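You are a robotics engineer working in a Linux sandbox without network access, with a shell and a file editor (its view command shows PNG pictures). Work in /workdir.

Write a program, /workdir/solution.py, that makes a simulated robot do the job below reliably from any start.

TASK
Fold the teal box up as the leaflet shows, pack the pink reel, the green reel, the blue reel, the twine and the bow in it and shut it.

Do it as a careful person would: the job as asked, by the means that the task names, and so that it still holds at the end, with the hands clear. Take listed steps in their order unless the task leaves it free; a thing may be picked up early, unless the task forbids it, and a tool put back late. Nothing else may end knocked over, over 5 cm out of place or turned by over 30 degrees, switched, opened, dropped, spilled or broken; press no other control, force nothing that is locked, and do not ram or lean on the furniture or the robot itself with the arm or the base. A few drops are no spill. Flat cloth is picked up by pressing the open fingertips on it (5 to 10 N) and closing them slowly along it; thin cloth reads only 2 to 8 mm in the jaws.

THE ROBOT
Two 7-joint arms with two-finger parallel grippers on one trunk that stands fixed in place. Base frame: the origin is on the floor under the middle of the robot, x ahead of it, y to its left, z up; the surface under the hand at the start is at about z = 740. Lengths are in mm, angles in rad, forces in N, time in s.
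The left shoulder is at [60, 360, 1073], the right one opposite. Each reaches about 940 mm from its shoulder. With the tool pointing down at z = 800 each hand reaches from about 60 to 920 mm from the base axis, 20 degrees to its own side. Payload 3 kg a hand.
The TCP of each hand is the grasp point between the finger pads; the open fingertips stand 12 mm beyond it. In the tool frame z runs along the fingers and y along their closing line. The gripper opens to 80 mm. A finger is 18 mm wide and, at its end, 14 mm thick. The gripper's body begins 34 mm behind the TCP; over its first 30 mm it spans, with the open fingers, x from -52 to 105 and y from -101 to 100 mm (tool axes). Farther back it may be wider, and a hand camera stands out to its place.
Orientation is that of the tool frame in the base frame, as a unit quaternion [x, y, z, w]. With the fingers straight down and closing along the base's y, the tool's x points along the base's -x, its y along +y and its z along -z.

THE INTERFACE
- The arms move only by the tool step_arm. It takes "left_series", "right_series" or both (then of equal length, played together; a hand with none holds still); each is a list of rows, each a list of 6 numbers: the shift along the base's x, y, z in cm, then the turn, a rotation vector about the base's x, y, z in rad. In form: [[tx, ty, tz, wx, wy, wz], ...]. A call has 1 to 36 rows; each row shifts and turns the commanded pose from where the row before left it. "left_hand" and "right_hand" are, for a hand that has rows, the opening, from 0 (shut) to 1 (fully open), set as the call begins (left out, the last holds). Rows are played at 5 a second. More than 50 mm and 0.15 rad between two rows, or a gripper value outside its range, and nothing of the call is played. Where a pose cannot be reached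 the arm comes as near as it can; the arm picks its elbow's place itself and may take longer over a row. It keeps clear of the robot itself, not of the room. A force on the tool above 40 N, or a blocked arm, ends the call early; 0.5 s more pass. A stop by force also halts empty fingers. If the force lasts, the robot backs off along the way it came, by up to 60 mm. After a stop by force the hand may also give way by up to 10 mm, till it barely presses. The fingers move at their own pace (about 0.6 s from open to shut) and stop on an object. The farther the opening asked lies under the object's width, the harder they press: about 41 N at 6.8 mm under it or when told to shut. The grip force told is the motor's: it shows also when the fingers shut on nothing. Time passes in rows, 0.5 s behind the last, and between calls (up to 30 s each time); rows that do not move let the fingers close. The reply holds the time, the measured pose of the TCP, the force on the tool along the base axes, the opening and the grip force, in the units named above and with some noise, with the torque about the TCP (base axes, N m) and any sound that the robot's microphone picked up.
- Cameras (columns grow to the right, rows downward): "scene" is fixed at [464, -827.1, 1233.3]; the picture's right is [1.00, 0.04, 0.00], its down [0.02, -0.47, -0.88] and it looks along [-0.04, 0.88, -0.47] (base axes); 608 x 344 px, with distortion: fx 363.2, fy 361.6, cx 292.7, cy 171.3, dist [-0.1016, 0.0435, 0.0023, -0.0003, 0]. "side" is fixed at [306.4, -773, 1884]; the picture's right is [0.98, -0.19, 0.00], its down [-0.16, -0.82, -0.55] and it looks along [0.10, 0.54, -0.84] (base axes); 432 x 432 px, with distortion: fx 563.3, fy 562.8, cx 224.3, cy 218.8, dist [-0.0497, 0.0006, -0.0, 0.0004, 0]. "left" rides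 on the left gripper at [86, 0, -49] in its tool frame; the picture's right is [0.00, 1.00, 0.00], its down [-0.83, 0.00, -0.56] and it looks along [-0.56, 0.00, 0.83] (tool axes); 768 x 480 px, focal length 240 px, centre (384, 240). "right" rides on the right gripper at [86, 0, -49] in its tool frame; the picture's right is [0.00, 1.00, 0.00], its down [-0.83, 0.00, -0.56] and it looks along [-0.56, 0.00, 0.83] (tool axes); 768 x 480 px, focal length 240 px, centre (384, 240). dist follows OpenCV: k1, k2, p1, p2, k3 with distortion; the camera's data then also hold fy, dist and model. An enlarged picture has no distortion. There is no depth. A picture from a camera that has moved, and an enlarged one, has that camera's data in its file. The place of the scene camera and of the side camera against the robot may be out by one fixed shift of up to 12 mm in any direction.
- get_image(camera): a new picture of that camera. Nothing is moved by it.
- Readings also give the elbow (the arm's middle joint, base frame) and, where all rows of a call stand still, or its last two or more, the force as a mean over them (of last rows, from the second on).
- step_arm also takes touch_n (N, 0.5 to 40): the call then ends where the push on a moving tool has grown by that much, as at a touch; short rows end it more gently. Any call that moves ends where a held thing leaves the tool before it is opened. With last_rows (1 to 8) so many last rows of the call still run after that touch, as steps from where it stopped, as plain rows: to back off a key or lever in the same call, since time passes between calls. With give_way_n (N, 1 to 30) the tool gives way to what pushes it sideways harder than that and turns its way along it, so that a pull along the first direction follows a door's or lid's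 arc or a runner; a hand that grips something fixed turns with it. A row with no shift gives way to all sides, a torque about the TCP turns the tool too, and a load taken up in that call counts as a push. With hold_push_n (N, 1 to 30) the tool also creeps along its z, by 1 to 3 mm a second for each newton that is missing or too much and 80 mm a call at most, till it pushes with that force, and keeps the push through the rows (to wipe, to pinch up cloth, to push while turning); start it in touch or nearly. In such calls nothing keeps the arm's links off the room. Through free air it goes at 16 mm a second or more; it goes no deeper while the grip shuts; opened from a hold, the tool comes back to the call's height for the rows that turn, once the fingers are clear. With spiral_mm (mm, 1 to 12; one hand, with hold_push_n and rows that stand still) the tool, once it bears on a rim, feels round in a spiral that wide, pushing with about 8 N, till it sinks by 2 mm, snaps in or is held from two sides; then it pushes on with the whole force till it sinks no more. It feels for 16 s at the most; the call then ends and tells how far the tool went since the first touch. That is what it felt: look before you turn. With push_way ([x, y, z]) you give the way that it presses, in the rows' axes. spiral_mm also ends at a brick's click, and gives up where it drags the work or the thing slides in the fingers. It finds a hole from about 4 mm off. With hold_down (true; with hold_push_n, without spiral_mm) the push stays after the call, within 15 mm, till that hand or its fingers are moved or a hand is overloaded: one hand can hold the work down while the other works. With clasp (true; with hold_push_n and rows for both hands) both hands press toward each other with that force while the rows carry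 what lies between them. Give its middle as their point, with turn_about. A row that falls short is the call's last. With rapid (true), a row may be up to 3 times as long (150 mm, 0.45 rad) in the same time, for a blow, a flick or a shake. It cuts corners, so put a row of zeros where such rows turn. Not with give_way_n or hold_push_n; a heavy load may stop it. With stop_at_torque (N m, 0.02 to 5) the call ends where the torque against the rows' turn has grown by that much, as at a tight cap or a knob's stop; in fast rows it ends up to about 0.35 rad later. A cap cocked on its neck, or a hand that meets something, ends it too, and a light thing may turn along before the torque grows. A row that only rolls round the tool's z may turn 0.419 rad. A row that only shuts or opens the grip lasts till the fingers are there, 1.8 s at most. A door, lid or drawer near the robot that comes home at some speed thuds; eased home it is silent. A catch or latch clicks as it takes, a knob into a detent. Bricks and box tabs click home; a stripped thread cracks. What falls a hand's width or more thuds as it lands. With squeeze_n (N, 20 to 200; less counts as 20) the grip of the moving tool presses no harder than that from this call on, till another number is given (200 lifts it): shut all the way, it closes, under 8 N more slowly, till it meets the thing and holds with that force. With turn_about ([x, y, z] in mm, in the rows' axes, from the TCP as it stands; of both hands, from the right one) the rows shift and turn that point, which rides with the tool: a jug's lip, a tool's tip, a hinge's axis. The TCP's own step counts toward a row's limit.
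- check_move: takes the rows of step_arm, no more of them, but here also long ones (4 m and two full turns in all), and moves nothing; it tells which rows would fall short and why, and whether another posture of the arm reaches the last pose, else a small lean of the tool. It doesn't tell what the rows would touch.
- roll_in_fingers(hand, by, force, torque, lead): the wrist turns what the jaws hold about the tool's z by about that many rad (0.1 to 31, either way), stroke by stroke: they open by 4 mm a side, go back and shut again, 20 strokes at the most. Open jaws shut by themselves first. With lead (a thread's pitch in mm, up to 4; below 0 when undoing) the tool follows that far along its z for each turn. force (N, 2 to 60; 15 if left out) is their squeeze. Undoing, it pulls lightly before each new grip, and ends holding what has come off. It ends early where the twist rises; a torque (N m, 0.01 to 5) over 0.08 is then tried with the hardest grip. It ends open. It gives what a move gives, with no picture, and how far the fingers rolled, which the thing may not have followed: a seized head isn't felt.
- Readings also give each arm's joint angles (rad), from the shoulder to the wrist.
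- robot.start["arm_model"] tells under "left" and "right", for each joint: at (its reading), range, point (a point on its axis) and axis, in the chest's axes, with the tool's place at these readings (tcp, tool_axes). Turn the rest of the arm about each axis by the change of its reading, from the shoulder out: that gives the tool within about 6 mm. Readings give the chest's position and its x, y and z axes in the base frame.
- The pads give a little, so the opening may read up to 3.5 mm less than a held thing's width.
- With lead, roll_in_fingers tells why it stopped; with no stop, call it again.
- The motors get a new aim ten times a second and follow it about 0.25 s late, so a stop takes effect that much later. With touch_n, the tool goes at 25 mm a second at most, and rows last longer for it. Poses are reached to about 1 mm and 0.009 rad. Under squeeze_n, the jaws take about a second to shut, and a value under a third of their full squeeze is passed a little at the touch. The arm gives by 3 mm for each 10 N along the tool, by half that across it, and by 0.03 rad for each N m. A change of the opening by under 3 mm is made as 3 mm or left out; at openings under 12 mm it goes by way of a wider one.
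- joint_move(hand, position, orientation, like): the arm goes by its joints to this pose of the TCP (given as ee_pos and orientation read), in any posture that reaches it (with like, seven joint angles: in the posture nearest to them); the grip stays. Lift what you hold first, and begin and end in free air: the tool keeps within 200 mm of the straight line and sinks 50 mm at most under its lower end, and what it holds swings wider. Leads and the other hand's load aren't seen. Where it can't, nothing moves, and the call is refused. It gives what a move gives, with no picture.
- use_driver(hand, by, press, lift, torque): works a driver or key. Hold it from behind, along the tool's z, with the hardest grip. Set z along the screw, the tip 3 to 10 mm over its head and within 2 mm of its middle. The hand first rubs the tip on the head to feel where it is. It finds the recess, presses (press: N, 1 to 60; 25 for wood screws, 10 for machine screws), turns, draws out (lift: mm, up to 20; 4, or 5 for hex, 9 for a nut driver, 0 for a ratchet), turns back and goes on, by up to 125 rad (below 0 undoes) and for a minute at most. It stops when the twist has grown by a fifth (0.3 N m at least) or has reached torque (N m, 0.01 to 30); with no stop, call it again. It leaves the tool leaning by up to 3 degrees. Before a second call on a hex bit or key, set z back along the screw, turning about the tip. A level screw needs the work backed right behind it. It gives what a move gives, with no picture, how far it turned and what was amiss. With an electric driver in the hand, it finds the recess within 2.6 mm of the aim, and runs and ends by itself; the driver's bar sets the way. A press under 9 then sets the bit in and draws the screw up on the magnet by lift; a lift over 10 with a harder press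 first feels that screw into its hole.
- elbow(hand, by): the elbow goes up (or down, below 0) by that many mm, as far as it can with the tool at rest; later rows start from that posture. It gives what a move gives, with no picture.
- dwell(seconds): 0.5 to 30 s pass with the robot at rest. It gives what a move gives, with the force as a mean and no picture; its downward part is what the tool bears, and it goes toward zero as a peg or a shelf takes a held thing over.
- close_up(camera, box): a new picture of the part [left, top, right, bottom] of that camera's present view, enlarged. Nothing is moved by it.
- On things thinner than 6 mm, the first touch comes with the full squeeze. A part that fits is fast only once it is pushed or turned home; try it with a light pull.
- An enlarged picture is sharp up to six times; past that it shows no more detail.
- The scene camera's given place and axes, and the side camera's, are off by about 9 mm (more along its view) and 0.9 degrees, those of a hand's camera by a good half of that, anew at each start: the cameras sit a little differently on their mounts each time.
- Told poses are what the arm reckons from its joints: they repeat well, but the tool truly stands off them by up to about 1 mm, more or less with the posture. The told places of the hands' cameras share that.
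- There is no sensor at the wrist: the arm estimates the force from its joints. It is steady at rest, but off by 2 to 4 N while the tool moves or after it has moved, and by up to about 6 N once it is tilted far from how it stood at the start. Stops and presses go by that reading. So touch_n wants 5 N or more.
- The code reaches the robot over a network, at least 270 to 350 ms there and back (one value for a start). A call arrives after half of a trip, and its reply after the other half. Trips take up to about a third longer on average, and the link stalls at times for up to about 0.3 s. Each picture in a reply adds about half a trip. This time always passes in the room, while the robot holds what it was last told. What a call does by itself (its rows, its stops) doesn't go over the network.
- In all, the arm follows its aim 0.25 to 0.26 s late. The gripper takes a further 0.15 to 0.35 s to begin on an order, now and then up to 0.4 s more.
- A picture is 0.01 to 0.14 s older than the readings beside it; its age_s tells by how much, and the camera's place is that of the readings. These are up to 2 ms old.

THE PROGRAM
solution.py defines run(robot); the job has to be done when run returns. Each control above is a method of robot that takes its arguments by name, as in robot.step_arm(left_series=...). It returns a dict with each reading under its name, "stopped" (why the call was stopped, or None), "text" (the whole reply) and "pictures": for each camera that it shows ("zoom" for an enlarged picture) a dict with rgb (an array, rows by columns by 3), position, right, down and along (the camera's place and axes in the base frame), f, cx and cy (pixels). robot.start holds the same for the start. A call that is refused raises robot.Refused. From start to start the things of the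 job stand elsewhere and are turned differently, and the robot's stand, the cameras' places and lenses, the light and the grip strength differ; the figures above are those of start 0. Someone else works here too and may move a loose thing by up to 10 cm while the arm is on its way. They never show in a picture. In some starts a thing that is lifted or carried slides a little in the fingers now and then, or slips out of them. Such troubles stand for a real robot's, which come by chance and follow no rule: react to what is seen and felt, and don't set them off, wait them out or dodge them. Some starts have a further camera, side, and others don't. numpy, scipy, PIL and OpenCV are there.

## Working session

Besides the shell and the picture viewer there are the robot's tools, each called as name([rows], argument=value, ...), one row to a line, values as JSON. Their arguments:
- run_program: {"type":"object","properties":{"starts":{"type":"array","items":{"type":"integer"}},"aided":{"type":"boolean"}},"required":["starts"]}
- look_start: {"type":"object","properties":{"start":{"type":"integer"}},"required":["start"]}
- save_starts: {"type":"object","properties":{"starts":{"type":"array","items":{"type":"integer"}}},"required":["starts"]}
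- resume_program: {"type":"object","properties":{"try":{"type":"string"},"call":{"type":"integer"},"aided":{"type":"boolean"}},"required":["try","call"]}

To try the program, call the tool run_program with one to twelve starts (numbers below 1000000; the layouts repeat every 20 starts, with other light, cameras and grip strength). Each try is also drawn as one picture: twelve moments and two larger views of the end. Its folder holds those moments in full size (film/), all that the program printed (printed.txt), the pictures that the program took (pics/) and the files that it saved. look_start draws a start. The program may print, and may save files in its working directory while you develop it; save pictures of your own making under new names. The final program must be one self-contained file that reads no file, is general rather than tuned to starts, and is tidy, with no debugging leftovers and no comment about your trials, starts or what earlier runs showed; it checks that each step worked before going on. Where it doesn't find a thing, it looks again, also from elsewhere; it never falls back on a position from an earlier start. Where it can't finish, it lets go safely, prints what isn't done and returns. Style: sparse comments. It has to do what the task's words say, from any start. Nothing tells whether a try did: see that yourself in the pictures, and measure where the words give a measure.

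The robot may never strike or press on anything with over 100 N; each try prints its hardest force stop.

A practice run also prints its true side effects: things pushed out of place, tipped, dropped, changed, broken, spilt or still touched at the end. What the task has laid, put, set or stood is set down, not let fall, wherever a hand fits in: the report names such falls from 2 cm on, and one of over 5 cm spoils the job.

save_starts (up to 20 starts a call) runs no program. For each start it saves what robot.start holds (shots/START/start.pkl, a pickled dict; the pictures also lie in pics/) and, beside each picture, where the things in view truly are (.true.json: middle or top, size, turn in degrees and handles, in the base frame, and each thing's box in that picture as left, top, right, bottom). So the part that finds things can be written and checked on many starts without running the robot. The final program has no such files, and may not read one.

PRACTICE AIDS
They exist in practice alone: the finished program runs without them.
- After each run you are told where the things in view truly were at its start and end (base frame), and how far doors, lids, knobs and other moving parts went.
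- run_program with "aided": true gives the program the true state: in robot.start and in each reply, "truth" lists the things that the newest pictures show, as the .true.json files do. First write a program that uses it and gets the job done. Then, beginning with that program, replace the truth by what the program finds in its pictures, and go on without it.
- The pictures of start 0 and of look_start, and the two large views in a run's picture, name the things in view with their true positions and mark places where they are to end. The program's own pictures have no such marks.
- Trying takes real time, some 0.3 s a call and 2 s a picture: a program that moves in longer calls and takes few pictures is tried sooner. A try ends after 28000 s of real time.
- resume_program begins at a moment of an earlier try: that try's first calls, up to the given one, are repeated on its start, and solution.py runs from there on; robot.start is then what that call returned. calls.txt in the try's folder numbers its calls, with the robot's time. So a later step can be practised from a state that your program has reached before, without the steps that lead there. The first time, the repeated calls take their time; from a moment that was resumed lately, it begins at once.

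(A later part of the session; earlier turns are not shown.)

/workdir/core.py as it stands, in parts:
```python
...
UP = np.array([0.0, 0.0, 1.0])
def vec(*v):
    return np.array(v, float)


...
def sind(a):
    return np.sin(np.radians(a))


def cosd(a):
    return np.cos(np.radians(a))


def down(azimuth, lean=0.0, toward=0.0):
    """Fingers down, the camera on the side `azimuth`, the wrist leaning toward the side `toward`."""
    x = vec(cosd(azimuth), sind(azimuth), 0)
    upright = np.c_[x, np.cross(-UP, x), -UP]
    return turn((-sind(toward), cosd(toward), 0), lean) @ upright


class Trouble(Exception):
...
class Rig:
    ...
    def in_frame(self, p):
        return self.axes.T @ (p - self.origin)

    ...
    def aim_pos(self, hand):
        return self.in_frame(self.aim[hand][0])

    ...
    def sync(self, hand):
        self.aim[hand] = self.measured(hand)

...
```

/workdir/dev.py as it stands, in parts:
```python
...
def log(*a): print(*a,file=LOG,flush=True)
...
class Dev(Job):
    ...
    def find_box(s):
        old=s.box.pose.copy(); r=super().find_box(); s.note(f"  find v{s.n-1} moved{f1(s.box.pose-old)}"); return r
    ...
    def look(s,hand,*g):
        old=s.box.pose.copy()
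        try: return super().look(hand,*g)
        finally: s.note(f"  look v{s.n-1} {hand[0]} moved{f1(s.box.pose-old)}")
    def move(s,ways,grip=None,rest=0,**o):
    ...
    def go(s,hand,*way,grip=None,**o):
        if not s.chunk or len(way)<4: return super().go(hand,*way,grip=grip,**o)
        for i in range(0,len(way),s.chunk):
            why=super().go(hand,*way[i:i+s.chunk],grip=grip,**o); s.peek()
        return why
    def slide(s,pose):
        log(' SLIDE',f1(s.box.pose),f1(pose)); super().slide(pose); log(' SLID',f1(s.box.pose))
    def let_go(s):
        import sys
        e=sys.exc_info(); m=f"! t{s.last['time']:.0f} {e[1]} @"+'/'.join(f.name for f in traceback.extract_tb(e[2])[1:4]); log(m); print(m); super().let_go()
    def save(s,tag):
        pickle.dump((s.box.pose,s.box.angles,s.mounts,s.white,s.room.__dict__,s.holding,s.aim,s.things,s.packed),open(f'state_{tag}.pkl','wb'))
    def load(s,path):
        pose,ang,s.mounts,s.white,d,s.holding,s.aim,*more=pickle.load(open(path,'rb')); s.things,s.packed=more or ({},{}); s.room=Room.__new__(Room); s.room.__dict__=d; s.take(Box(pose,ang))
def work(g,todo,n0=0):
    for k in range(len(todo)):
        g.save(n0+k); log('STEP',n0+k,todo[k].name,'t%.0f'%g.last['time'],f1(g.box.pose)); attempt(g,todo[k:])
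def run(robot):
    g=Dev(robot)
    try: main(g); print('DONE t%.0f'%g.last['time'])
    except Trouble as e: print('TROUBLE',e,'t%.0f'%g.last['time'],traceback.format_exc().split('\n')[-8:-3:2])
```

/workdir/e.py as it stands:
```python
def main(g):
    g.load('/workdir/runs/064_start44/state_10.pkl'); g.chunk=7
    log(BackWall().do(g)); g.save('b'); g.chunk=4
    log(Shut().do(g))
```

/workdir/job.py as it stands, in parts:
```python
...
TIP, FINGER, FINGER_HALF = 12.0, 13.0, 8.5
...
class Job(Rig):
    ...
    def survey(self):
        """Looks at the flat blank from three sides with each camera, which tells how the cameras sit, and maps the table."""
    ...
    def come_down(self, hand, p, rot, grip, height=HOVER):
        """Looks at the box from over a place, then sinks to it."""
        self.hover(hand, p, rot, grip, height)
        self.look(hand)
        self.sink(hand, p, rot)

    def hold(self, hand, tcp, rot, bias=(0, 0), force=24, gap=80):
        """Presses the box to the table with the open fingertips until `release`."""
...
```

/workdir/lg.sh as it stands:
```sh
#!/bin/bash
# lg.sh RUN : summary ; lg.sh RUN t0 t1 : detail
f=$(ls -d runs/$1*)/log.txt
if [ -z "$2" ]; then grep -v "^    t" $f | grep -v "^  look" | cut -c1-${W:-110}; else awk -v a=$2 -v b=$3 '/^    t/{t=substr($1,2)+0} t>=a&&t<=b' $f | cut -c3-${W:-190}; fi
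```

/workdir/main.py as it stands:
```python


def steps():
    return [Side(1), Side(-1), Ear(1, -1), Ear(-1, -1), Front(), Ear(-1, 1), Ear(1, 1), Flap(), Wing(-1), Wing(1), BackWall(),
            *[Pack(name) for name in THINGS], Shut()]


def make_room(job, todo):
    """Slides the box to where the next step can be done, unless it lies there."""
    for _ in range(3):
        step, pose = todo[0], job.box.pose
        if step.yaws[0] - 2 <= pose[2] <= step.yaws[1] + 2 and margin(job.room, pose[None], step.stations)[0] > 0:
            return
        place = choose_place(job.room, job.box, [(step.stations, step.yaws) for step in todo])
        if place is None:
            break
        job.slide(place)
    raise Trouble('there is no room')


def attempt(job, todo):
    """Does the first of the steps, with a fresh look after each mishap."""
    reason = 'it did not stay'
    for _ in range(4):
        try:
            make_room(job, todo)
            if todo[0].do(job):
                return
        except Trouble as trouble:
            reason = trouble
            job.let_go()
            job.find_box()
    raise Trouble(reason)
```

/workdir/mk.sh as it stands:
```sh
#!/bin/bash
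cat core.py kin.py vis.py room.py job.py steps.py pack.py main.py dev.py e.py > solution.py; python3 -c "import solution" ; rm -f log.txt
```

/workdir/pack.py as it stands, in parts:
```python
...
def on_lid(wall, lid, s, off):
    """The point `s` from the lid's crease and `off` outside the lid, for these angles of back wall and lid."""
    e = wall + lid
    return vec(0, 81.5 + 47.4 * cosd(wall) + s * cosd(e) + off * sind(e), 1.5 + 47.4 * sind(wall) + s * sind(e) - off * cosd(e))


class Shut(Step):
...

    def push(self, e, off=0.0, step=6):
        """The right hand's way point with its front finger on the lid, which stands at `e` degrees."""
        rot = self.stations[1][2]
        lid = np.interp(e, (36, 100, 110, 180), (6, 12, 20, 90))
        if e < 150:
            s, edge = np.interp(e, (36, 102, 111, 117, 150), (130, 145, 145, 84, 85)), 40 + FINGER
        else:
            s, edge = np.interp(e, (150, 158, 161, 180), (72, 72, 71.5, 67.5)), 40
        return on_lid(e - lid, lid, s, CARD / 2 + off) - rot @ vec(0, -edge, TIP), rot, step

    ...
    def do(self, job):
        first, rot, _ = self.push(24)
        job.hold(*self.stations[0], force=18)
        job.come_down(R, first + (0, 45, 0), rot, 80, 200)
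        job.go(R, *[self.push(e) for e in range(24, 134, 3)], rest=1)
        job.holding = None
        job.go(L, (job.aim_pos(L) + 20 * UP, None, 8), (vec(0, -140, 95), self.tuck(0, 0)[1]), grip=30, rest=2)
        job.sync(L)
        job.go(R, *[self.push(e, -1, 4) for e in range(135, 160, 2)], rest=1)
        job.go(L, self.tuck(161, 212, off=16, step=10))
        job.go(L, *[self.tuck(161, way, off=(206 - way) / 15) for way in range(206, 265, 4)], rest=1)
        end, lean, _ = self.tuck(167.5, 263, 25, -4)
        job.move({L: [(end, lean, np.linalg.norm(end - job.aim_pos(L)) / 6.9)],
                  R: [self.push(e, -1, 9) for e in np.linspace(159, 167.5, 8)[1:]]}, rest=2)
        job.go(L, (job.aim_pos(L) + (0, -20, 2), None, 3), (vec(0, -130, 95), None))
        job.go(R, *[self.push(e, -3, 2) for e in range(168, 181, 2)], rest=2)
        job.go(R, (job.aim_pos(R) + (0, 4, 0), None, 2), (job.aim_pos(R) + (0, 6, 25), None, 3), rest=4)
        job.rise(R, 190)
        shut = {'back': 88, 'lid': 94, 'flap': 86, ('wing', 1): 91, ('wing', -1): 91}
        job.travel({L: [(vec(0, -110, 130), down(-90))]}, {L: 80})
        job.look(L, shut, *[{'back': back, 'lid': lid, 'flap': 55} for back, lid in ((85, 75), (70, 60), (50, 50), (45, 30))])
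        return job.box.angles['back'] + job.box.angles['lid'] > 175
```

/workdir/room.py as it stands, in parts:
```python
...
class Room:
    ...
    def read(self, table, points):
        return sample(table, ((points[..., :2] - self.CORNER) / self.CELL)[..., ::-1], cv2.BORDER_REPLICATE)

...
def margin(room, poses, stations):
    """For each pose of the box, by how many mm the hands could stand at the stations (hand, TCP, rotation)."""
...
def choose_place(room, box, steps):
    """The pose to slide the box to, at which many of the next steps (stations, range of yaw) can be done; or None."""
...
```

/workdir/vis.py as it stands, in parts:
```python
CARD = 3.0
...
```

```bash
cd /workdir && python3 - <<'E'
import re
s=open('main.py').read()
i=s.index('def make_room')
s=s[:i]+'''def make_room(job, todo):
    """Slides the box to where the next step can be done, unless it lies there."""
    step = todo[0]
    for slack in (0, 0, 4, 10):
        pose = job.box.pose
        askew = max(step.yaws[0] - pose[2], pose[2] - step.yaws[1])
        if askew < 2 + slack / 2 and margin(job.room, pose[None], step.stations)[0] > -slack:
            return
        place = choose_place(job.room, job.box, [(later.stations, later.yaws) for later in todo])
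        if place is not None and slack < 10:
            job.slide(place)
    raise Trouble('there is no room')


def attempt(job, todo):
    """Does the first of the steps, with a fresh look after each mishap."""
    mishap = None
    for _ in range(5):
        try:
            if mishap:
                job.recover(mishap)
            mishap = None
            make_room(job, todo)
            if todo[0].do(job):
                return
        except Trouble as trouble:
            mishap = trouble
    raise mishap or Trouble('it did not stay')
'''
open('main.py','w').write(s)
s=open('job.py').read()
s+='''
    def recover(self, mishap):
        print('Looking again:', mishap)
        self.let_go()
        self.find_box()
'''
open('job.py','w').write(s)
s=open('dev.py').read()
s=s.replace('''    def let_go(s):
        import sys
        e=sys.exc_info(); m=f"! t{s.last['time']:.0f} {e[1]} @"+'/'.join(f.name for f in traceback.extract_tb(e[2])[1:4]); log(m); print(m); super().let_go()
''','''    def recover(s,e):
        log(f"! t{s.last['time']:.0f} {e} @"+'/'.join(f.name for f in traceback.extract_tb(e.__traceback__)[1:4])); super().recover(e)
''')
s=s.replace("except Trouble as e: print(","except Trouble as e: log('! END',e); g.let_go(); print(")
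open('dev.py','w').write(s)
s=open('pack.py').read()
old=s[s.index('    def push(self, e'):]
new='''    def push(self, e, off=0.0, step=6, slid=0.0):
        """The right hand's way point with its front finger on the lid, which stands at `e` degrees."""
        rot = self.stations[1][2]
        lid = np.interp(e, (36, 100, 110, 180), (6, 12, 20, 90))
        if e < 150:
            s, edge = np.interp(e, (36, 102, 111, 117, 150), (130, 145, 145, 84, 85)), 40 + FINGER
        else:
            s, edge = np.interp(e, (150, 158, 161, 180), (72, 72, 71.5, 67.5)), 40
        return on_lid(e - lid, lid, s - slid, CARD / 2 + off) - rot @ vec(0, -edge, TIP), rot, step

    def tuck(self, e, way, r=32.0, off=0.0, step=2.5):
        """The left hand's way point on the flap, which points in the direction `way`."""
        rot = down(-90, 20, -90)
        along, face = vec(0, cosd(way), sind(way)), vec(0, sind(way), -cosd(way))
        return on_lid(90, e - 90, 152, 0) + r * along + (CARD / 2 + off) * face - rot @ vec(-7.5, 0, TIP - 1), rot, step

    def do(self, job):
        first, rot, _ = self.push(30)
        job.hold(*self.stations[0], force=18)
        job.come_down(R, first + (0, 45, 0), rot, 80, 200)
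        job.go(R, *[self.push(e) for e in range(30, 134, 3)], rest=1)
        job.holding, middle = None, job.origin
        job.go(L, (job.aim_pos(L) + 20 * UP, None, 8), (vec(0, -150, 95), self.tuck(0, 0)[1]), grip=30, rest=2)
        job.sync(L)
        job.go(R, *[self.push(e, -1, 4) for e in range(135, 160, 2)], rest=1)
        job.look(L, {'back': 90, 'lid': 67})
        slid = job.in_frame(middle)[1]  # once let go, the box yields to the lid's spring
        job.go(R, self.push(159, -1, 2, slid), rest=1)
        job.go(L, self.tuck(161, 212, off=16, step=10))
        job.go(L, *[self.tuck(161, way, off=(206 - way) * (1 / 15 + slid / 120)) for way in range(206, 265, 4)], rest=1)
        end, lean, _ = self.tuck(167.5, 263, 25, -4 - slid / 2)
        job.move({L: [(end, lean, np.linalg.norm(end - job.aim_pos(L)) / 6.9)],
                  R: [self.push(e, -1, 9, slid) for e in np.linspace(159, 167.5, 8)[1:]]}, rest=2)
        job.go(L, (job.aim_pos(L) + (0, -20, 2), None, 3), (vec(0, -130, 95), None))
        job.go(R, *[self.push(e, -3, 2, slid) for e in range(168, 181, 2)], rest=2)
'''
i=old.index("        job.go(R, (job.aim_pos(R) + (0, 4, 0)")
s=s.replace(old,new+old[i:])
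open('pack.py','w').write(s)
open('e.py','w').write('''def main(g):
    g.survey(); todo=steps(); work(g,todo[:-1]); g.chunk=4; work(g,todo[-1:],16)
''')
E
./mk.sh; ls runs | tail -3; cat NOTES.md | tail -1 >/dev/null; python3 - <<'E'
import json,glob
for n in range(20):
    T=json.load(open(glob.glob(f'/workdir/shots/{n}/pics/*scene.true.json')[0]))
    T=T if isinstance(T,list) else T.get('things',T)
    b=[t for t in T if t['name']=='teal box']
    print(n,[round(v) for v in b[0]['centre'][:2]],round(b[0]['yaw']) if b else None)
E
```

```text
063_start47
064_start44
065_start44
0 [425, -58] -162
1 [550, -258] -174
2 [528, -179] 178
3 [490, -158] 146
4 [536, -190] 147
5 [437, 6] 177
6 [565, -247] 141
7 [539, -32] -163
8 [421, -28] -175
9 [642, -219] 156
10 [490, -217] 161
11 [591, -224] 178
12 [465, -273] -168
13 [546, -307] -163
14 [537, -229] 143
15 [523, -173] 173
16 [442, -223] 179
17 [420, -117] 176
18 [565, -206] -171
19 [437, -295] 166
```

run_program(starts=[60,63,65,69,73,79], aided=true)

```text
start 60: the program ran to its end; ended at 1258 s after 519 calls; force stops 0; side effects: none; picture: runs/066_start60/film.png
truly, at the start (base frame, mm): teal box middle [425.0, -58.0, 741.0], turned -162.0 degrees; pink reel middle [356.0, 350.0, 757.0], turned -168.0 degrees; teal box inside top [425.0, -59.0, 743.0], turned -162.0 degrees; green reel middle [443.0, 326.0, 757.0], turned -168.0 degrees; blue reel middle [373.0, 268.0, 757.0], turned -168.0 degrees; twine middle [460.0, 243.0, 757.0], turned -168.0 degrees; bow middle [391.0, 186.0, 757.0], turned -168.0 degrees; box leaflet middle [735.0, 32.0, 873.0], turned -72.0 degrees; yellow t-shirt middle [502.0, 609.0, 770.0], its own corners (two of the hem, then the upper outer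 ends) [[471.0, 596.0, 751.0], [496.0, 592.0, 741.0], [561.0, 524.0, 741.0], [478.0, 709.0, 742.0]], the middle of its top edge [547.0, 626.0, 742.0], 22% lying open; teal box left side middle [529.0, -23.0, 741.0], turned to 0.0 degrees (shut 90.0, open 0.0); teal box left front ear middle [495.0, 79.0, 741.0], turned to -0.0 degrees (shut 90.0, open 0.0); teal box left back ear middle [562.0, -123.0, 741.0], turned to 0.0 degrees (shut 90.0, open 0.0); teal box front wall middle [392.0, 42.0, 741.0], turned to -0.0 degrees (shut 90.0, open 0.0); teal box wall top middle [383.0, 68.0, 741.0], turned to -0.0 degrees (shut 90.0, open 0.0); gift wrap work board middle [412.0, 276.0, 744.0], turned -168.0 degrees; teal box inner wall middle [375.0, 93.0, 741.0], turned to 0.0 degrees (shut 90.0, open 0.0)
truly, at the end (base frame, mm): teal box middle [523.0, -111.0, 741.0], turned -174.0 degrees; pink reel middle [356.0, 350.0, 757.0], turned -168.0 degrees; teal box inside top [523.0, -112.0, 743.0], turned -174.0 degrees; green reel middle [443.0, 326.0, 757.0], turned -168.0 degrees; blue reel middle [373.0, 268.0, 757.0], turned -168.0 degrees; twine middle [460.0, 243.0, 757.0], turned -168.0 degrees; bow middle [391.0, 186.0, 757.0], turned -168.0 degrees; teal box lid flap middle [550.0, -364.0, 862.0], turned to 50.6 degrees (shut 90.0, open 0.0); teal box lid middle [543.0, -299.0, 802.0], turned to 9.7 degrees (shut 90.0, open 0.0); teal box right lid wing middle [462.0, -300.0, 819.0], turned to 95.0 degrees (shut 90.0, open 0.0); teal box left lid wing middle [622.0, -283.0, 819.0], turned to 94.7 degrees (shut 90.0, open 0.0); teal box left side middle [609.0, -101.0, 765.0], turned to 88.8 degrees (shut 90.0, open 0.0); teal box wall top middle [514.0, -33.0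, 789.0], turned to 82.4 degrees (shut 90.0, open 0.0); teal box left back ear middle [591.0, -177.0, 765.0], turned to 101.0 degrees (shut 90.0, open 0.0); teal box left front ear middle [571.0, -26.0, 766.0], turned to 89.6 degrees (shut 90.0, open 0.0); box leaflet middle [735.0, 32.0, 873.0], turned -72.0 degrees
truly, parts that move: teal box left side turns from 90 (shut) to 0 (open) degrees: 0 at the start, 0 to 159 on the way, 88.8 at the end; teal box left front ear turns from 90 (shut) to 0 (open) degrees: -0 at the start, -69.5 to 170 on the way, 89.6 at the end; teal box left back ear turns from 90 (shut) to 0 (open) degrees: 0 at the start, -69.5 to 171.5 on the way, 101 at the end; teal box front wall turns from 90 (shut) to 0 (open) degrees: -0 at the start, -0 to 90.7 on the way, 89.4 at the end; teal box wall top turns from 90 (shut) to 0 (open) degrees: -0 at the start, -0 to 98.4 on the way, 82.4 at the end; teal box inner wall turns from 90 (shut) to 0 (open) degrees: 0 at the start, 0 to 106.6 on the way, 96.6 at the end; teal box right back ear turns from 90 (shut) to 0 (open) degrees: 0 at the start, -70.1 to 170.1 on the way, 92.3 at the end; teal box right lid wing turns from 90 (shut) to 0 (open) degrees: 0 at the start, 0 to 172 on the way, 95 at the end
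Looking again: it was not found
Looking again: it was not found
Looking again: the arms would run into each other
Looking again: the arms would run into each other
TROUBLE the arms would run into each other t1258 ['  File "solution.py", line 156, in travel', '  File "solution.py", line 1524, in move', '  File "solution.py", line 125, in move']

start 63: the program ran to its end; ended at 1354 s after 577 calls; force stops 0; side effects: none; picture: runs/066_start63/film.png
truly, at the start (base frame, mm): teal box middle [490.0, -158.0, 741.0], turned 146.0 degrees; pink reel middle [535.0, 273.0, 757.0], turned 121.0 degrees; teal box inside top [489.0, -160.0, 743.0], turned 146.0 degrees; green reel middle [539.0, 183.0, 757.0], turned 121.0 degrees; blue reel middle [463.0, 230.0, 757.0], turned 121.0 degrees; twine middle [467.0, 140.0, 757.0], turned 121.0 degrees; bow middle [390.0, 188.0, 757.0], turned 121.0 degrees; teal box left front ear middle [641.0, -130.0, 741.0], turned to -0.0 degrees (shut 90.0, open 0.0); teal box front wall middle [548.0, -71.0, 741.0], turned to -0.0 degrees (shut 90.0, open 0.0); teal box wall top middle [563.0, -48.0, 741.0], turned to -0.0 degrees (shut 90.0, open 0.0); box leaflet middle [838.0, -109.0, 873.0], turned -85.0 degrees; teal box inner wall middle [578.0, -26.0, 741.0], turned to 0.0 degrees (shut 90.0, open 0.0); teal box left side middle [581.0, -220.0, 741.0], turned to 0.0 degrees (shut 90.0, open 0.0); gift wrap work board middle [483.0, 196.0, 744.0], turned 121.0 degrees; teal box right front ear middle [458.0, -8.0, 741.0], turned to -0.0 degrees (shut 90.0, open 0.0); teal box left back ear middle [523.0, -307.0, 741.0], turned to 0.0 degrees (shut 90.0, open 0.0)
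truly, at the end (base frame, mm): teal box middle [578.0, -103.0, 741.0], turned 171.0 degrees; pink reel middle [578.0, -105.0, 752.0], turned 124.0 degrees; teal box inside top [578.0, -105.0, 743.0], turned 171.0 degrees; green reel middle [534.0, -129.0, 752.0], turned 120.0 degrees; blue reel middle [613.0, -139.0, 752.0], turned 166.0 degrees; twine middle [545.0, -69.0, 752.0], turned 120.0 degrees; bow middle [619.0, -84.0, 752.0], turned 120.0 degrees; teal box wall top middle [591.0, -26.0, 789.0], turned to 82.8 degrees (shut 90.0, open 0.0); teal box front wall middle [591.0, -22.0, 765.0], turned to 89.4 degrees (shut 90.0, open 0.0); teal box inner wall middle [590.0, -29.0, 766.0], turned to 96.3 degrees (shut 90.0, open 0.0); teal box lid flap middle [589.0, -34.0, 764.0], turned to 85.2 degrees (shut 90.0, open 0.0); teal box right front ear middle [534.0, -17.0, 765.0], turned to 89.6 degrees (shut 90.0, open 0.0); teal box left front ear middle [647.0, -35.0, 765.0], turned to 89.6 degrees (shut 90.0, open 0.0); teal box lid middle [577.0, -110.0, 786.0], turned to 94.5 degrees (shut 90.0, open 0.0); teal box back wall middle [565.0, -185.0, 765.0], turned to 87.4 degrees (shut 90.0, open 0.0); teal box left back ear middle [625.0, -190.0, 765.0], turned to 89.6 degrees (shut 90.0, open 0.0)
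truly, parts that move: teal box left front ear turns from 90 (shut) to 0 (open) degrees: -0 at the start, -61.4 to 172 on the way, 89.6 at the end; teal box front wall turns from 90 (shut) to 0 (open) degrees: -0 at the start, -0 to 90.7 on the way, 89.4 at the end; teal box wall top turns from 90 (shut) to 0 (open) degrees: -0 at the start, -0 to 98.3 on the way, 82.8 at the end; teal box inner wall turns from 90 (shut) to 0 (open) degrees: 0 at the start, 0 to 108.8 on the way, 96.3 at the end; teal box left side turns from 90 (shut) to 0 (open) degrees: 0 at the start, 0 to 156.7 on the way, 88.8 at the end; teal box right front ear turns from 90 (shut) to 0 (open) degrees: -0 at the start, -71.3 to 168.6 on the way, 89.6 at the end; teal box left back ear turns from 90 (shut) to 0 (open) degrees: 0 at the start, -61.4 to 172 on the way, 89.6 at the end; teal box right back ear turns from 90 (shut) to 0 (open) degrees: 0 at the start, -71.3 to 171.2 on the way, 89.6 at the end
Looking again: the box is not where it was
DONE t1354

start 65: the program ran to its end; ended at 471 s after 187 calls; force stops 1, the hardest at 40 N; side effects: none; picture: runs/066_start65/film.png
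truly, at the start (base frame, mm): teal box middle [437.0, 6.0, 741.0], turned 177.0 degrees; pink reel middle [480.0, 345.0, 757.0], turned -138.0 degrees; teal box inside top [437.0, 4.0, 743.0], turned 177.0 degrees; green reel middle [568.0, 368.0, 757.0], turned -138.0 degrees; blue reel middle [536.0, 283.0, 757.0], turned -138.0 degrees; twine middle [624.0, 305.0, 757.0], turned -138.0 degrees; bow middle [593.0, 221.0, 757.0], turned -138.0 degrees; teal box back wall middle [431.0, -100.0, 741.0], turned to -0.0 degrees (shut 90.0, open 0.0); teal box left side middle [547.0, 0.0, 741.0], turned to 0.0 degrees (shut 90.0, open 0.0); teal box left back ear middle [541.0, -105.0, 741.0], turned to 0.0 degrees (shut 90.0, open 0.0); box leaflet middle [716.0, -121.0, 873.0], turned -96.0 degrees; yellow t-shirt middle [502.0, 609.0, 770.0], its own corners (two of the hem, then the upper outer ends) [[471.0, 596.0, 751.0], [496.0, 592.0, 741.0], [561.0, 524.0, 741.0], [478.0, 709.0, 742.0]], the middle of its top edge [547.0, 626.0, 742.0], 22% lying open; teal box front wall middle [442.0, 111.0, 741.0], turned to -0.0 degrees (shut 90.0, open 0.0); teal box lid middle [426.0, -199.0, 741.0], turned to 0.0 degrees (shut 90.0, open 0.0); teal box right side middle [327.0, 11.0, 741.0], turned to 0.0 degrees (shut 90.0, open 0.0); teal box left lid wing middle [526.0, -208.0, 741.0], turned to 0.0 degrees (shut 90.0, open 0.0)
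truly, at the end (base frame, mm): teal box middle [402.0, -380.0, 742.0], turned -162.0 degrees; pink reel middle [480.0, 345.0, 757.0], turned -138.0 degrees; teal box inside top [402.0, -381.0, 743.0], turned -162.0 degrees; green reel middle [568.0, 368.0, 757.0], turned -138.0 degrees; blue reel middle [536.0, 283.0, 757.0], turned -138.0 degrees; twine middle [624.0, 305.0, 757.0], turned -138.0 degrees; bow middle [593.0, 221.0, 757.0], turned -138.0 degrees; teal box right front ear middle [320.0, -325.0, 769.0], turned to 92.1 degrees (shut 90.0, open 0.0); teal box right side middle [316.0, -407.0, 765.0], turned to 81.5 degrees (shut 90.0, open 0.0); teal box inner wall middle [355.0, -235.0, 773.0], turned to 0.3 degrees (shut 90.0, open 0.0); teal box right back ear middle [332.0, -507.0, 762.0], turned to -35.2 degrees (shut 90.0, open 0.0); teal box wall top middle [362.0, -257.0, 760.0], turned to 8.3 degrees (shut 90.0, open 0.0); teal box front wall middle [370.0, -281.0, 750.0], turned to 20.9 degrees (shut 90.0, open 0.0); teal box back wall middle [434.0, -480.0, 742.0], turned to -0.0 degrees (shut 90.0, open 0.0); teal box left front ear middle [437.0, -288.0, 769.0], turned to 92.6 degrees (shut 90.0, open 0.0); teal box left back ear middle [532.0, -443.0, 762.0], turned to -35.5 degrees (shut 90.0, open 0.0)
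truly, parts that move: teal box back wall turns from 90 (shut) to 0 (open) degrees: -0 at the start, -0 to -0 on the way, -0 at the end; teal box left side turns from 90 (shut) to 0 (open) degrees: 0 at the start, 0 to 159.3 on the way, 81.3 at the end; teal box left back ear turns from 90 (shut) to 0 (open) degrees: 0 at the start, -71.3 to 0 on the way, -35.5 at the end; teal box front wall turns from 90 (shut) to 0 (open) degrees: -0 at the start, -0 to 49.6 on the way, 20.9 at the end; teal box lid turns from 90 (shut) to 0 (open) degrees: 0 at the start, 0 to 0.1 on the way, 0 at the end; teal box right side turns from 90 (shut) to 0 (open) degrees: 0 at the start, 0 to 159 on the way, 81.5 at the end; teal box left lid wing turns from 90 (shut) to 0 (open) degrees: 0 at the start, 0 to 0.1 on the way, 0.1 at the end; teal box right lid wing turns from 90 (shut) to 0 (open) degrees: 0 at the start, 0 to 0.2 on the way, 0.2 at the end
Looking again: a hand met more force than it should
Looking again: an arm did not get where it was sent
Looking again: the arms would run into each other
Looking again: the arms would run into each other
Looking again: the arms would run into each other
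TROUBLE the arms would run into each other t470 ['  File "solution.py", line 156, in travel', '  File "solution.py", line 1524, in move', '  File "solution.py", line 125, in move']

start 69: the program ran to its end; ended at 704 s after 307 calls; force stops 1, the hardest at 48 N; side effects: none; picture: runs/066_start69/film.png
truly, at the start (base frame, mm): teal box middle [642.0, -219.0, 741.0], turned 156.0 degrees; pink reel middle [649.0, 257.0, 757.0], turned 102.0 degrees; teal box inside top [641.0, -221.0, 743.0], turned 156.0 degrees; green reel middle [625.0, 170.0, 757.0], turned 102.0 degrees; blue reel middle [567.0, 239.0, 757.0], turned 102.0 degrees; twine middle [543.0, 152.0, 757.0], turned 102.0 degrees; bow middle [485.0, 221.0, 757.0], turned 102.0 degrees; gift wrap work board middle [575.0, 200.0, 744.0], turned 102.0 degrees; teal box back wall middle [598.0, -315.0, 741.0], turned to -0.0 degrees (shut 90.0, open 0.0); teal box right side middle [542.0, -174.0, 741.0], turned to 0.0 degrees (shut 90.0, open 0.0); teal box right back ear middle [499.0, -269.0, 741.0], turned to 0.0 degrees (shut 90.0, open 0.0); teal box left side middle [742.0, -265.0, 741.0], turned to 0.0 degrees (shut 90.0, open 0.0); teal box front wall middle [686.0, -123.0, 741.0], turned to -0.0 degrees (shut 90.0, open 0.0); teal box left back ear middle [699.0, -360.0, 741.0], turned to 0.0 degrees (shut 90.0, open 0.0); teal box right front ear middle [586.0, -76.0, 741.0], turned to -0.0 degrees (shut 90.0, open 0.0); teal box wall top middle [697.0, -99.0, 741.0], turned to -0.0 degrees (shut 90.0, open 0.0)
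truly, at the end (base frame, mm): teal box middle [585.0, -119.0, 742.0], turned 171.0 degrees; pink reel middle [649.0, 257.0, 757.0], turned 102.0 degrees; teal box inside top [585.0, -121.0, 743.0], turned 171.0 degrees; green reel middle [625.0, 170.0, 757.0], turned 102.0 degrees; blue reel middle [567.0, 239.0, 757.0], turned 102.0 degrees; twine middle [543.0, 152.0, 757.0], turned 102.0 degrees; bow middle [485.0, 221.0, 757.0], turned 102.0 degrees; teal box inner wall middle [600.0, -22.0, 800.0], turned to 26.5 degrees (shut 90.0, open 0.0); teal box left front ear middle [656.0, -50.0, 767.0], turned to 89.4 degrees (shut 90.0, open 0.0); teal box wall top middle [602.0, -7.0, 779.0], turned to 56.9 degrees (shut 90.0, open 0.0); teal box right back ear middle [468.0, -202.0, 764.0], turned to -34.4 degrees (shut 90.0, open 0.0); teal box left side middle [673.0, -132.0, 765.0], turned to 85.6 degrees (shut 90.0, open 0.0); teal box front wall middle [600.0, -22.0, 759.0], turned to 46.2 degrees (shut 90.0, open 0.0); teal box back wall middle [569.0, -223.0, 742.0], turned to 0.0 degrees (shut 90.0, open 0.0); teal box right side middle [498.0, -106.0, 765.0], turned to 86.6 degrees (shut 90.0, open 0.0); teal box right front ear middle [539.0, -33.0, 767.0], turned to 89.4 degrees (shut 90.0, open 0.0)
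truly, parts that move: teal box back wall turns from 90 (shut) to 0 (open) degrees: -0 at the start, -0 to -0 on the way, 0 at the end; teal box right side turns from 90 (shut) to 0 (open) degrees: 0 at the start, 0 to 158.7 on the way, 86.6 at the end; teal box right back ear turns from 90 (shut) to 0 (open) degrees: 0 at the start, -69.7 to 0.1 on the way, -34.4 at the end; teal box left side turns from 90 (shut) to 0 (open) degrees: 0 at the start, 0 to 152.5 on the way, 85.6 at the end; teal box front wall turns from 90 (shut) to 0 (open) degrees: -0 at the start, -0 to 90.8 on the way, 46.2 at the end; teal box left back ear turns from 90 (shut) to 0 (open) degrees: 0 at the start, -47.3 to 0 on the way, -32.3 at the end; teal box right front ear turns from 90 (shut) to 0 (open) degrees: -0 at the start, -69.8 to 171.5 on the way, 89.4 at the end; teal box wall top turns from 90 (shut) to 0 (open) degrees: -0 at the start, -0 to 98.3 on the way, 56.9 at the end
Looking again: a hand met more force than it should
Looking again: an arm did not get where it was sent
Looking again: an arm did not get where it was sent
Looking again: an arm did not get where it was sent
TROUBLE an arm did not get where it was sent t704 ['    ~~~~~~~~~~^^^^^^^^^^^^^^^^^^^^^^^^^^^^', '    self.travel({hand: [(vec(p[0], p[1], height), rot)]}, {hand: grip})', '  File "solution.py", line 165, in travel']

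start 73: the program ran to its end; ended at 885 s after 358 calls; force stops 5, the hardest at 73 N; side effects: none; picture: runs/066_start73/film.png
truly, at the start (base frame, mm): teal box middle [546.0, -307.0, 741.0], turned -163.0 degrees; pink reel middle [670.0, -1.0, 757.0], turned 2.0 degrees; teal box inside top [546.0, -309.0, 743.0], turned -163.0 degrees; green reel middle [589.0, 37.0, 757.0], turned 2.0 degrees; blue reel middle [667.0, 83.0, 757.0], turned 2.0 degrees; twine middle [585.0, 121.0, 757.0], turned 2.0 degrees; bow middle [664.0, 167.0, 757.0], turned 2.0 degrees; teal box front wall middle [516.0, -206.0, 741.0], turned to -0.0 degrees (shut 90.0, open 0.0); teal box wall top middle [508.0, -180.0, 741.0], turned to -0.0 degrees (shut 90.0, open 0.0); teal box right front ear middle [410.0, -236.0, 741.0], turned to -0.0 degrees (shut 90.0, open 0.0); teal box inner wall middle [500.0, -155.0, 741.0], turned to 0.0 degrees (shut 90.0, open 0.0); teal box right side middle [440.0, -339.0, 741.0], turned to 0.0 degrees (shut 90.0, open 0.0); gift wrap work board middle [627.0, 81.0, 744.0], turned 2.0 degrees; teal box left front ear middle [620.0, -173.0, 741.0], turned to -0.0 degrees (shut 90.0, open 0.0); teal box left side middle [651.0, -275.0, 741.0], turned to 0.0 degrees (shut 90.0, open 0.0); yellow t-shirt middle [552.0, 409.0, 770.0], its own corners (two of the hem, then the upper outer ends) [[521.0, 396.0, 751.0], [546.0, 392.0, 741.0], [611.0, 324.0, 741.0], [528.0, 509.0, 742.0]], the middle of its top edge [597.0, 426.0, 742.0], 22% lying open
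truly, at the end (base frame, mm): teal box middle [498.0, -256.0, 742.0], turned -179.0 degrees; pink reel middle [670.0, -1.0, 757.0], turned 2.0 degrees; teal box inside top [498.0, -257.0, 743.0], turned -179.0 degrees; green reel middle [589.0, 37.0, 757.0], turned 2.0 degrees; blue reel middle [667.0, 83.0, 757.0], turned 2.0 degrees; twine middle [585.0, 121.0, 757.0], turned 2.0 degrees; bow middle [664.0, 167.0, 757.0], turned 2.0 degrees; teal box inner wall middle [497.0, -169.0, 793.0], turned to 51.8 degrees (shut 90.0, open 0.0); teal box wall top middle [496.0, -146.0, 782.0], turned to 57.0 degrees (shut 90.0, open 0.0); teal box left front ear middle [556.0, -178.0, 767.0], turned to 93.1 degrees (shut 90.0, open 0.0); teal box front wall middle [497.0, -160.0, 760.0], turned to 52.1 degrees (shut 90.0, open 0.0); teal box right back ear middle [396.0, -357.0, 764.0], turned to -34.0 degrees (shut 90.0, open 0.0); teal box right front ear middle [438.0, -180.0, 767.0], turned to 92.7 degrees (shut 90.0, open 0.0); teal box left side middle [586.0, -255.0, 765.0], turned to 86.1 degrees (shut 90.0, open 0.0); teal box back wall middle [499.0, -361.0, 742.0], turned to -0.0 degrees (shut 90.0, open 0.0); teal box right side middle [410.0, -257.0, 765.0], turned to 86.6 degrees (shut 90.0, open 0.0)
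truly, parts that move: teal box front wall turns from 90 (shut) to 0 (open) degrees: -0 at the start, -0 to 90.7 on the way, 52.1 at the end; teal box wall top turns from 90 (shut) to 0 (open) degrees: -0 at the start, -0 to 98.3 on the way, 57 at the end; teal box right front ear turns from 90 (shut) to 0 (open) degrees: -0 at the start, -63.9 to 169.7 on the way, 92.7 at the end; teal box inner wall turns from 90 (shut) to 0 (open) degrees: 0 at the start, 0 to 109.9 on the way, 51.8 at the end; teal box right side turns from 90 (shut) to 0 (open) degrees: 0 at the start, 0 to 157.3 on the way, 86.6 at the end; teal box left front ear turns from 90 (shut) to 0 (open) degrees: -0 at the start, -53.4 to 170.7 on the way, 93.1 at the end; teal box left side turns from 90 (shut) to 0 (open) degrees: 0 at the start, 0 to 154.3 on the way, 86.1 at the end; teal box right back ear turns from 90 (shut) to 0 (open) degrees: 0 at the start, -63.9 to 0.1 on the way, -34 at the end
Looking again: a hand met more force than it should
Looking again: a hand met more force than it should
Looking again: a hand met more force than it should
Looking again: a hand met more force than it should
TROUBLE a hand met more force than it should t884 ['    return self.move({hand: way}, None if grip is None else {hand: grip}, **options)', '  File "solution.py", line 1524, in move', '  File "solution.py", line 143, in move']

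start 79: the program ran to its end; ended at 662 s after 273 calls; force stops 2, the hardest at 40 N; side effects: none; picture: runs/066_start79/film.png
truly, at the start (base frame, mm): teal box middle [437.0, -295.0, 741.0], turned 166.0 degrees; pink reel middle [330.0, 28.0, 757.0], turned -109.0 degrees; teal box inside top [436.0, -297.0, 743.0], turned 166.0 degrees; green reel middle [395.0, 90.0, 757.0], turned -109.0 degrees; blue reel middle [409.0, 1.0, 757.0], turned -109.0 degrees; twine middle [475.0, 64.0, 757.0], turned -109.0 degrees; bow middle [489.0, -26.0, 757.0], turned -109.0 degrees; teal box left side middle [544.0, -321.0, 741.0], turned to 0.0 degrees (shut 90.0, open 0.0); teal box front wall middle [462.0, -193.0, 741.0], turned to -0.0 degrees (shut 90.0, open 0.0); teal box back wall middle [412.0, -398.0, 741.0], turned to -0.0 degrees (shut 90.0, open 0.0); gift wrap work board middle [422.0, 39.0, 744.0], turned -109.0 degrees; teal box wall top middle [468.0, -167.0, 741.0], turned to -0.0 degrees (shut 90.0, open 0.0); yellow t-shirt middle [501.0, 409.0, 770.0], its own corners (two of the hem, then the upper outer ends) [[471.0, 397.0, 751.0], [496.0, 392.0, 741.0], [561.0, 324.0, 741.0], [478.0, 510.0, 742.0]], the middle of its top edge [547.0, 427.0, 742.0], 22% lying open; teal box left front ear middle [569.0, -217.0, 741.0], turned to -0.0 degrees (shut 90.0, open 0.0); teal box right side middle [330.0, -269.0, 741.0], turned to 0.0 degrees (shut 90.0, open 0.0); teal box left back ear middle [519.0, -423.0, 741.0], turned to 0.0 degrees (shut 90.0, open 0.0)
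truly, at the end (base frame, mm): teal box middle [469.0, -379.0, 742.0], turned -175.0 degrees; pink reel middle [330.0, 28.0, 757.0], turned -109.0 degrees; teal box inside top [469.0, -381.0, 743.0], turned -175.0 degrees; green reel middle [395.0, 90.0, 757.0], turned -109.0 degrees; blue reel middle [409.0, 1.0, 757.0], turned -109.0 degrees; twine middle [475.0, 64.0, 757.0], turned -109.0 degrees; bow middle [489.0, -26.0, 757.0], turned -109.0 degrees; teal box wall top middle [462.0, -301.0, 789.0], turned to 81.5 degrees (shut 90.0, open 0.0); teal box inner wall middle [463.0, -305.0, 766.0], turned to 97.5 degrees (shut 90.0, open 0.0); teal box front wall middle [462.0, -298.0, 765.0], turned to 89.4 degrees (shut 90.0, open 0.0); teal box right front ear middle [405.0, -306.0, 766.0], turned to 89.6 degrees (shut 90.0, open 0.0); teal box left front ear middle [520.0, -296.0, 766.0], turned to 89.6 degrees (shut 90.0, open 0.0); teal box right side middle [382.0, -386.0, 765.0], turned to 88.9 degrees (shut 90.0, open 0.0); teal box left side middle [555.0, -372.0, 765.0], turned to 88.9 degrees (shut 90.0, open 0.0); teal box right lid wing middle [387.0, -595.0, 742.0], turned to 0.1 degrees (shut 90.0, open 0.0); teal box right back ear middle [375.0, -487.0, 765.0], turned to -34.9 degrees (shut 90.0, open 0.0)
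truly, parts that move: teal box left side turns from 90 (shut) to 0 (open) degrees: 0 at the start, 0 to 158.9 on the way, 88.9 at the end; teal box front wall turns from 90 (shut) to 0 (open) degrees: -0 at the start, -0 to 90.7 on the way, 89.4 at the end; teal box back wall turns from 90 (shut) to 0 (open) degrees: -0 at the start, -0.3 to 0.1 on the way, 0 at the end; teal box wall top turns from 90 (shut) to 0 (open) degrees: -0 at the start, -0 to 98.5 on the way, 81.5 at the end; teal box left front ear turns from 90 (shut) to 0 (open) degrees: -0 at the start, -69.7 to 171.2 on the way, 89.6 at the end; teal box right side turns from 90 (shut) to 0 (open) degrees: 0 at the start, 0 to 158.8 on the way, 88.9 at the end; teal box left back ear turns from 90 (shut) to 0 (open) degrees: 0 at the start, -69.6 to 171.2 on the way, 93 at the end; teal box right front ear turns from 90 (shut) to 0 (open) degrees: -0 at the start, -70.1 to 171 on the way, 89.6 at the end
Looking again: a hand met more force than it should
Looking again: the arms would run into each other
Looking again: the arms would run into each other
Looking again: the arms would run into each other
Looking again: the arms would run into each other
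TROUBLE the arms would run into each other t662 ['  File "solution.py", line 156, in travel', '  File "solution.py", line 1524, in move', '  File "solution.py", line 125, in move']
```

```bash
cd /workdir; for s in 60 63 65 69 73 79; do echo == $s; ./lg.sh 066_start$s | grep -v "^  find" | awk '{printf "%s | ", $0} END {print ""}' | sed 's/STEP //g; s/the //g' | cut -c1-1800; done
```

```text
== 60
0 near side t45 [423.9,-57.8,197.9] |  SLIDE [423.9,-57.8,197.9] [444.0,-290.0,180.0] |  SLID [453.9,-285.2,178.2] | 1 far side t164 [454.3,-284.7,178.0] | 2 near front ear t235 [451.7,-283.7,176.8] | 3 far front ear t285 [451.7,-284.3,177.1] | 4 front wall t315 [452.4,-283.8,177.2] | 5 far back ear t460 [451.6,-287.1,176.6] | 6 near back ear t596 [450.7,-283.4,176.8] |  SLIDE [450.7,-283.4,176.8] [524.0,-110.0,185.0] |  SLID [522.1,-111.4,185.1] | 7 flap t701 [521.6,-109.7,184.9] | 8 far wing t765 [524.3,-108.2,185.3] | 9 near wing t838 [523.3,-108.1,184.5] | 10 back wall t933 [524.1,-108.5,186.2] | 11 packing pink reel t996 [520.8,-109.5,185.9] | ! t1049 it was not found @do/search | ! t1109 it was not found @do/search | ! t1154 arms would run into each other @do/search/travel | ! t1205 arms would run into each other @do/search/travel | ! END arms would run into each other | 
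== 63
0 near side t43 [490.5,-158.3,146.3] |  SLIDE [490.5,-158.3,146.3] [476.0,-160.0,180.0] |  SLID [478.5,-159.0,177.8] | 1 far side t155 [477.1,-158.8,177.6] | 2 near front ear t225 [473.3,-159.4,176.1] | 3 far front ear t276 [473.4,-159.2,176.3] | 4 front wall t305 [473.4,-159.0,176.3] | 5 far back ear t446 [471.1,-162.5,175.6] | 6 near back ear t498 [471.6,-159.5,176.0] |  SLIDE [471.6,-159.5,176.0] [580.0,-100.0,170.0] |  SLID [581.5,-100.3,169.8] | 7 flap t602 [580.8,-99.1,169.7] | 8 far wing t663 [581.8,-101.5,170.1] | 9 near wing t736 [580.1,-100.7,169.0] | 10 back wall t830 [579.9,-99.3,171.0] | 11 packing pink reel t893 [576.8,-101.6,170.8] | ! t950 box is not where it was @do/look/look | 12 packing green reel t1032 [578.3,-101.0,170.8] | 13 packing blue reel t1084 [578.4,-101.8,170.8] | 14 packing twine t1139 [578.1,-102.0,170.8] | 15 packing bow t1192 [578.4,-101.7,170.8] | 16 shutting lid t1244 [578.8,-102.1,170.8] | 
== 65
0 near side t43 [436.7,7.0,177.3] | 1 far side t121 [436.7,7.8,176.6] |  SLIDE [436.7,7.8,176.6] [380.0,-360.0,185.0] | ! t152 a hand met more force than it should @make_room/slide/slide |  SLIDE [405.0,-307.8,180.2] [380.0,-360.0,185.0] |  SLID [386.4,-355.9,184.0] | 2 near front ear t277 [385.0,-357.2,183.2] | 3 far front ear t326 [384.4,-355.2,183.3] | 4 front wall t354 [385.0,-355.5,183.5] |  SLIDE [385.0,-355.5,183.5] [404.0,-380.0,200.0] |  SLID [404.0,-379.2,198.3] | ! t455 an arm did not get where it was sent @do/nudge_side/come_down | ! t461 arms would run into each other @recover/recover/find_box | ! t466 arms would run into each other @recover/recover/find_box | ! t470 arms would run into each other @recover/recover/find_box | ! END arms would run into each other | 
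== 69
0 near side t45 [641.7,-218.8,155.8] |  SLIDE [641.7,-218.8,155.8] [572.0,-110.0,175.0] |  SLID [590.6,-113.3,172.9] | 1 far side t157 [590.2,-113.8,172.3] | 2 near front ear t228 [589.3,-116.0,171.6] | 3 far front ear t277 [587.4,-113.9,171.7] | 4 front wall t307 [588.1,-114.1,171.8] | ! t468 a hand met more force than it should @do/lock/go | ! t534 an arm did not get where it was sent @do/nudge_side/come_down | ! t588 an arm did not get where it was sent @do/nudge_side/come_down | ! t644 an arm did not get where it was sent @do/nudge_side/come_down | ! END an arm did not get where it was sent | 
== 73
0 near side t47 [545.7,-308.3,196.5] |  SLIDE [545.7,-308.3,196.5] [484.0,-260.0,180.0] |  SLID [500.8,-262.3,183.4] | 1 far side t160 [501.4,-261.4,183.1] | 2 near front ear t232 [498.0,-262.1,182.1] | 3 far front ear t285 [499.0,-261.9,182.6] | 4 front wall t316 [499.1,-261.8,182.7] | ! t450 a hand met more force than it should @do/lock/go | ! t558 a hand met more force than it should @do/lock/go | ! t665 a hand met more force than it should @do/lock/go | ! t772 a hand met more force than it should @do/lock/go | ! END a hand met more force than it should | 
== 79
0 near side t44 [436.0,-295.5,166.4] | 1 far side t123 [435.9,-295.3,166.1] |  SLIDE [435.9,-295.3,166.1] [380.0,-260.0,180.0] |  SLID [391.4,-261.8,177.6] | 2 near front ear t242 [390.1,-263.0,176.8] |  SLIDE [390.1,-263.0,176.8] [436.0,-310.0,185.0] | ! t263 a hand met more force than it should @make_room/slide/slide | 3 far front ear t325 [420.2,-297.1,182.8] | 4 front wall t358 [421.3,-296.9,182.6] | 5 far back ear t521 [421.8,-299.6,182.4] |  SLIDE [421.8,-299.6,182.4] [388.0,-280.0,180.0] |  SLID [390.3,-280.7,180.2] | 6 near back ear t615 [389.2,-280.3,180.6] |  SLIDE [389.2,-280.3,180.6] [468.0,-380.0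,185.0] | ! t649 arms would run into each other @make_room/slide/slide | ! t654 arms would run into each other @recover/recover/find_box | ! t659 arms would run into each other @recover/recover/find_box | ! t662 arms would run into each other @recover/recover/find_box | ! END arms would run into each other | 
```

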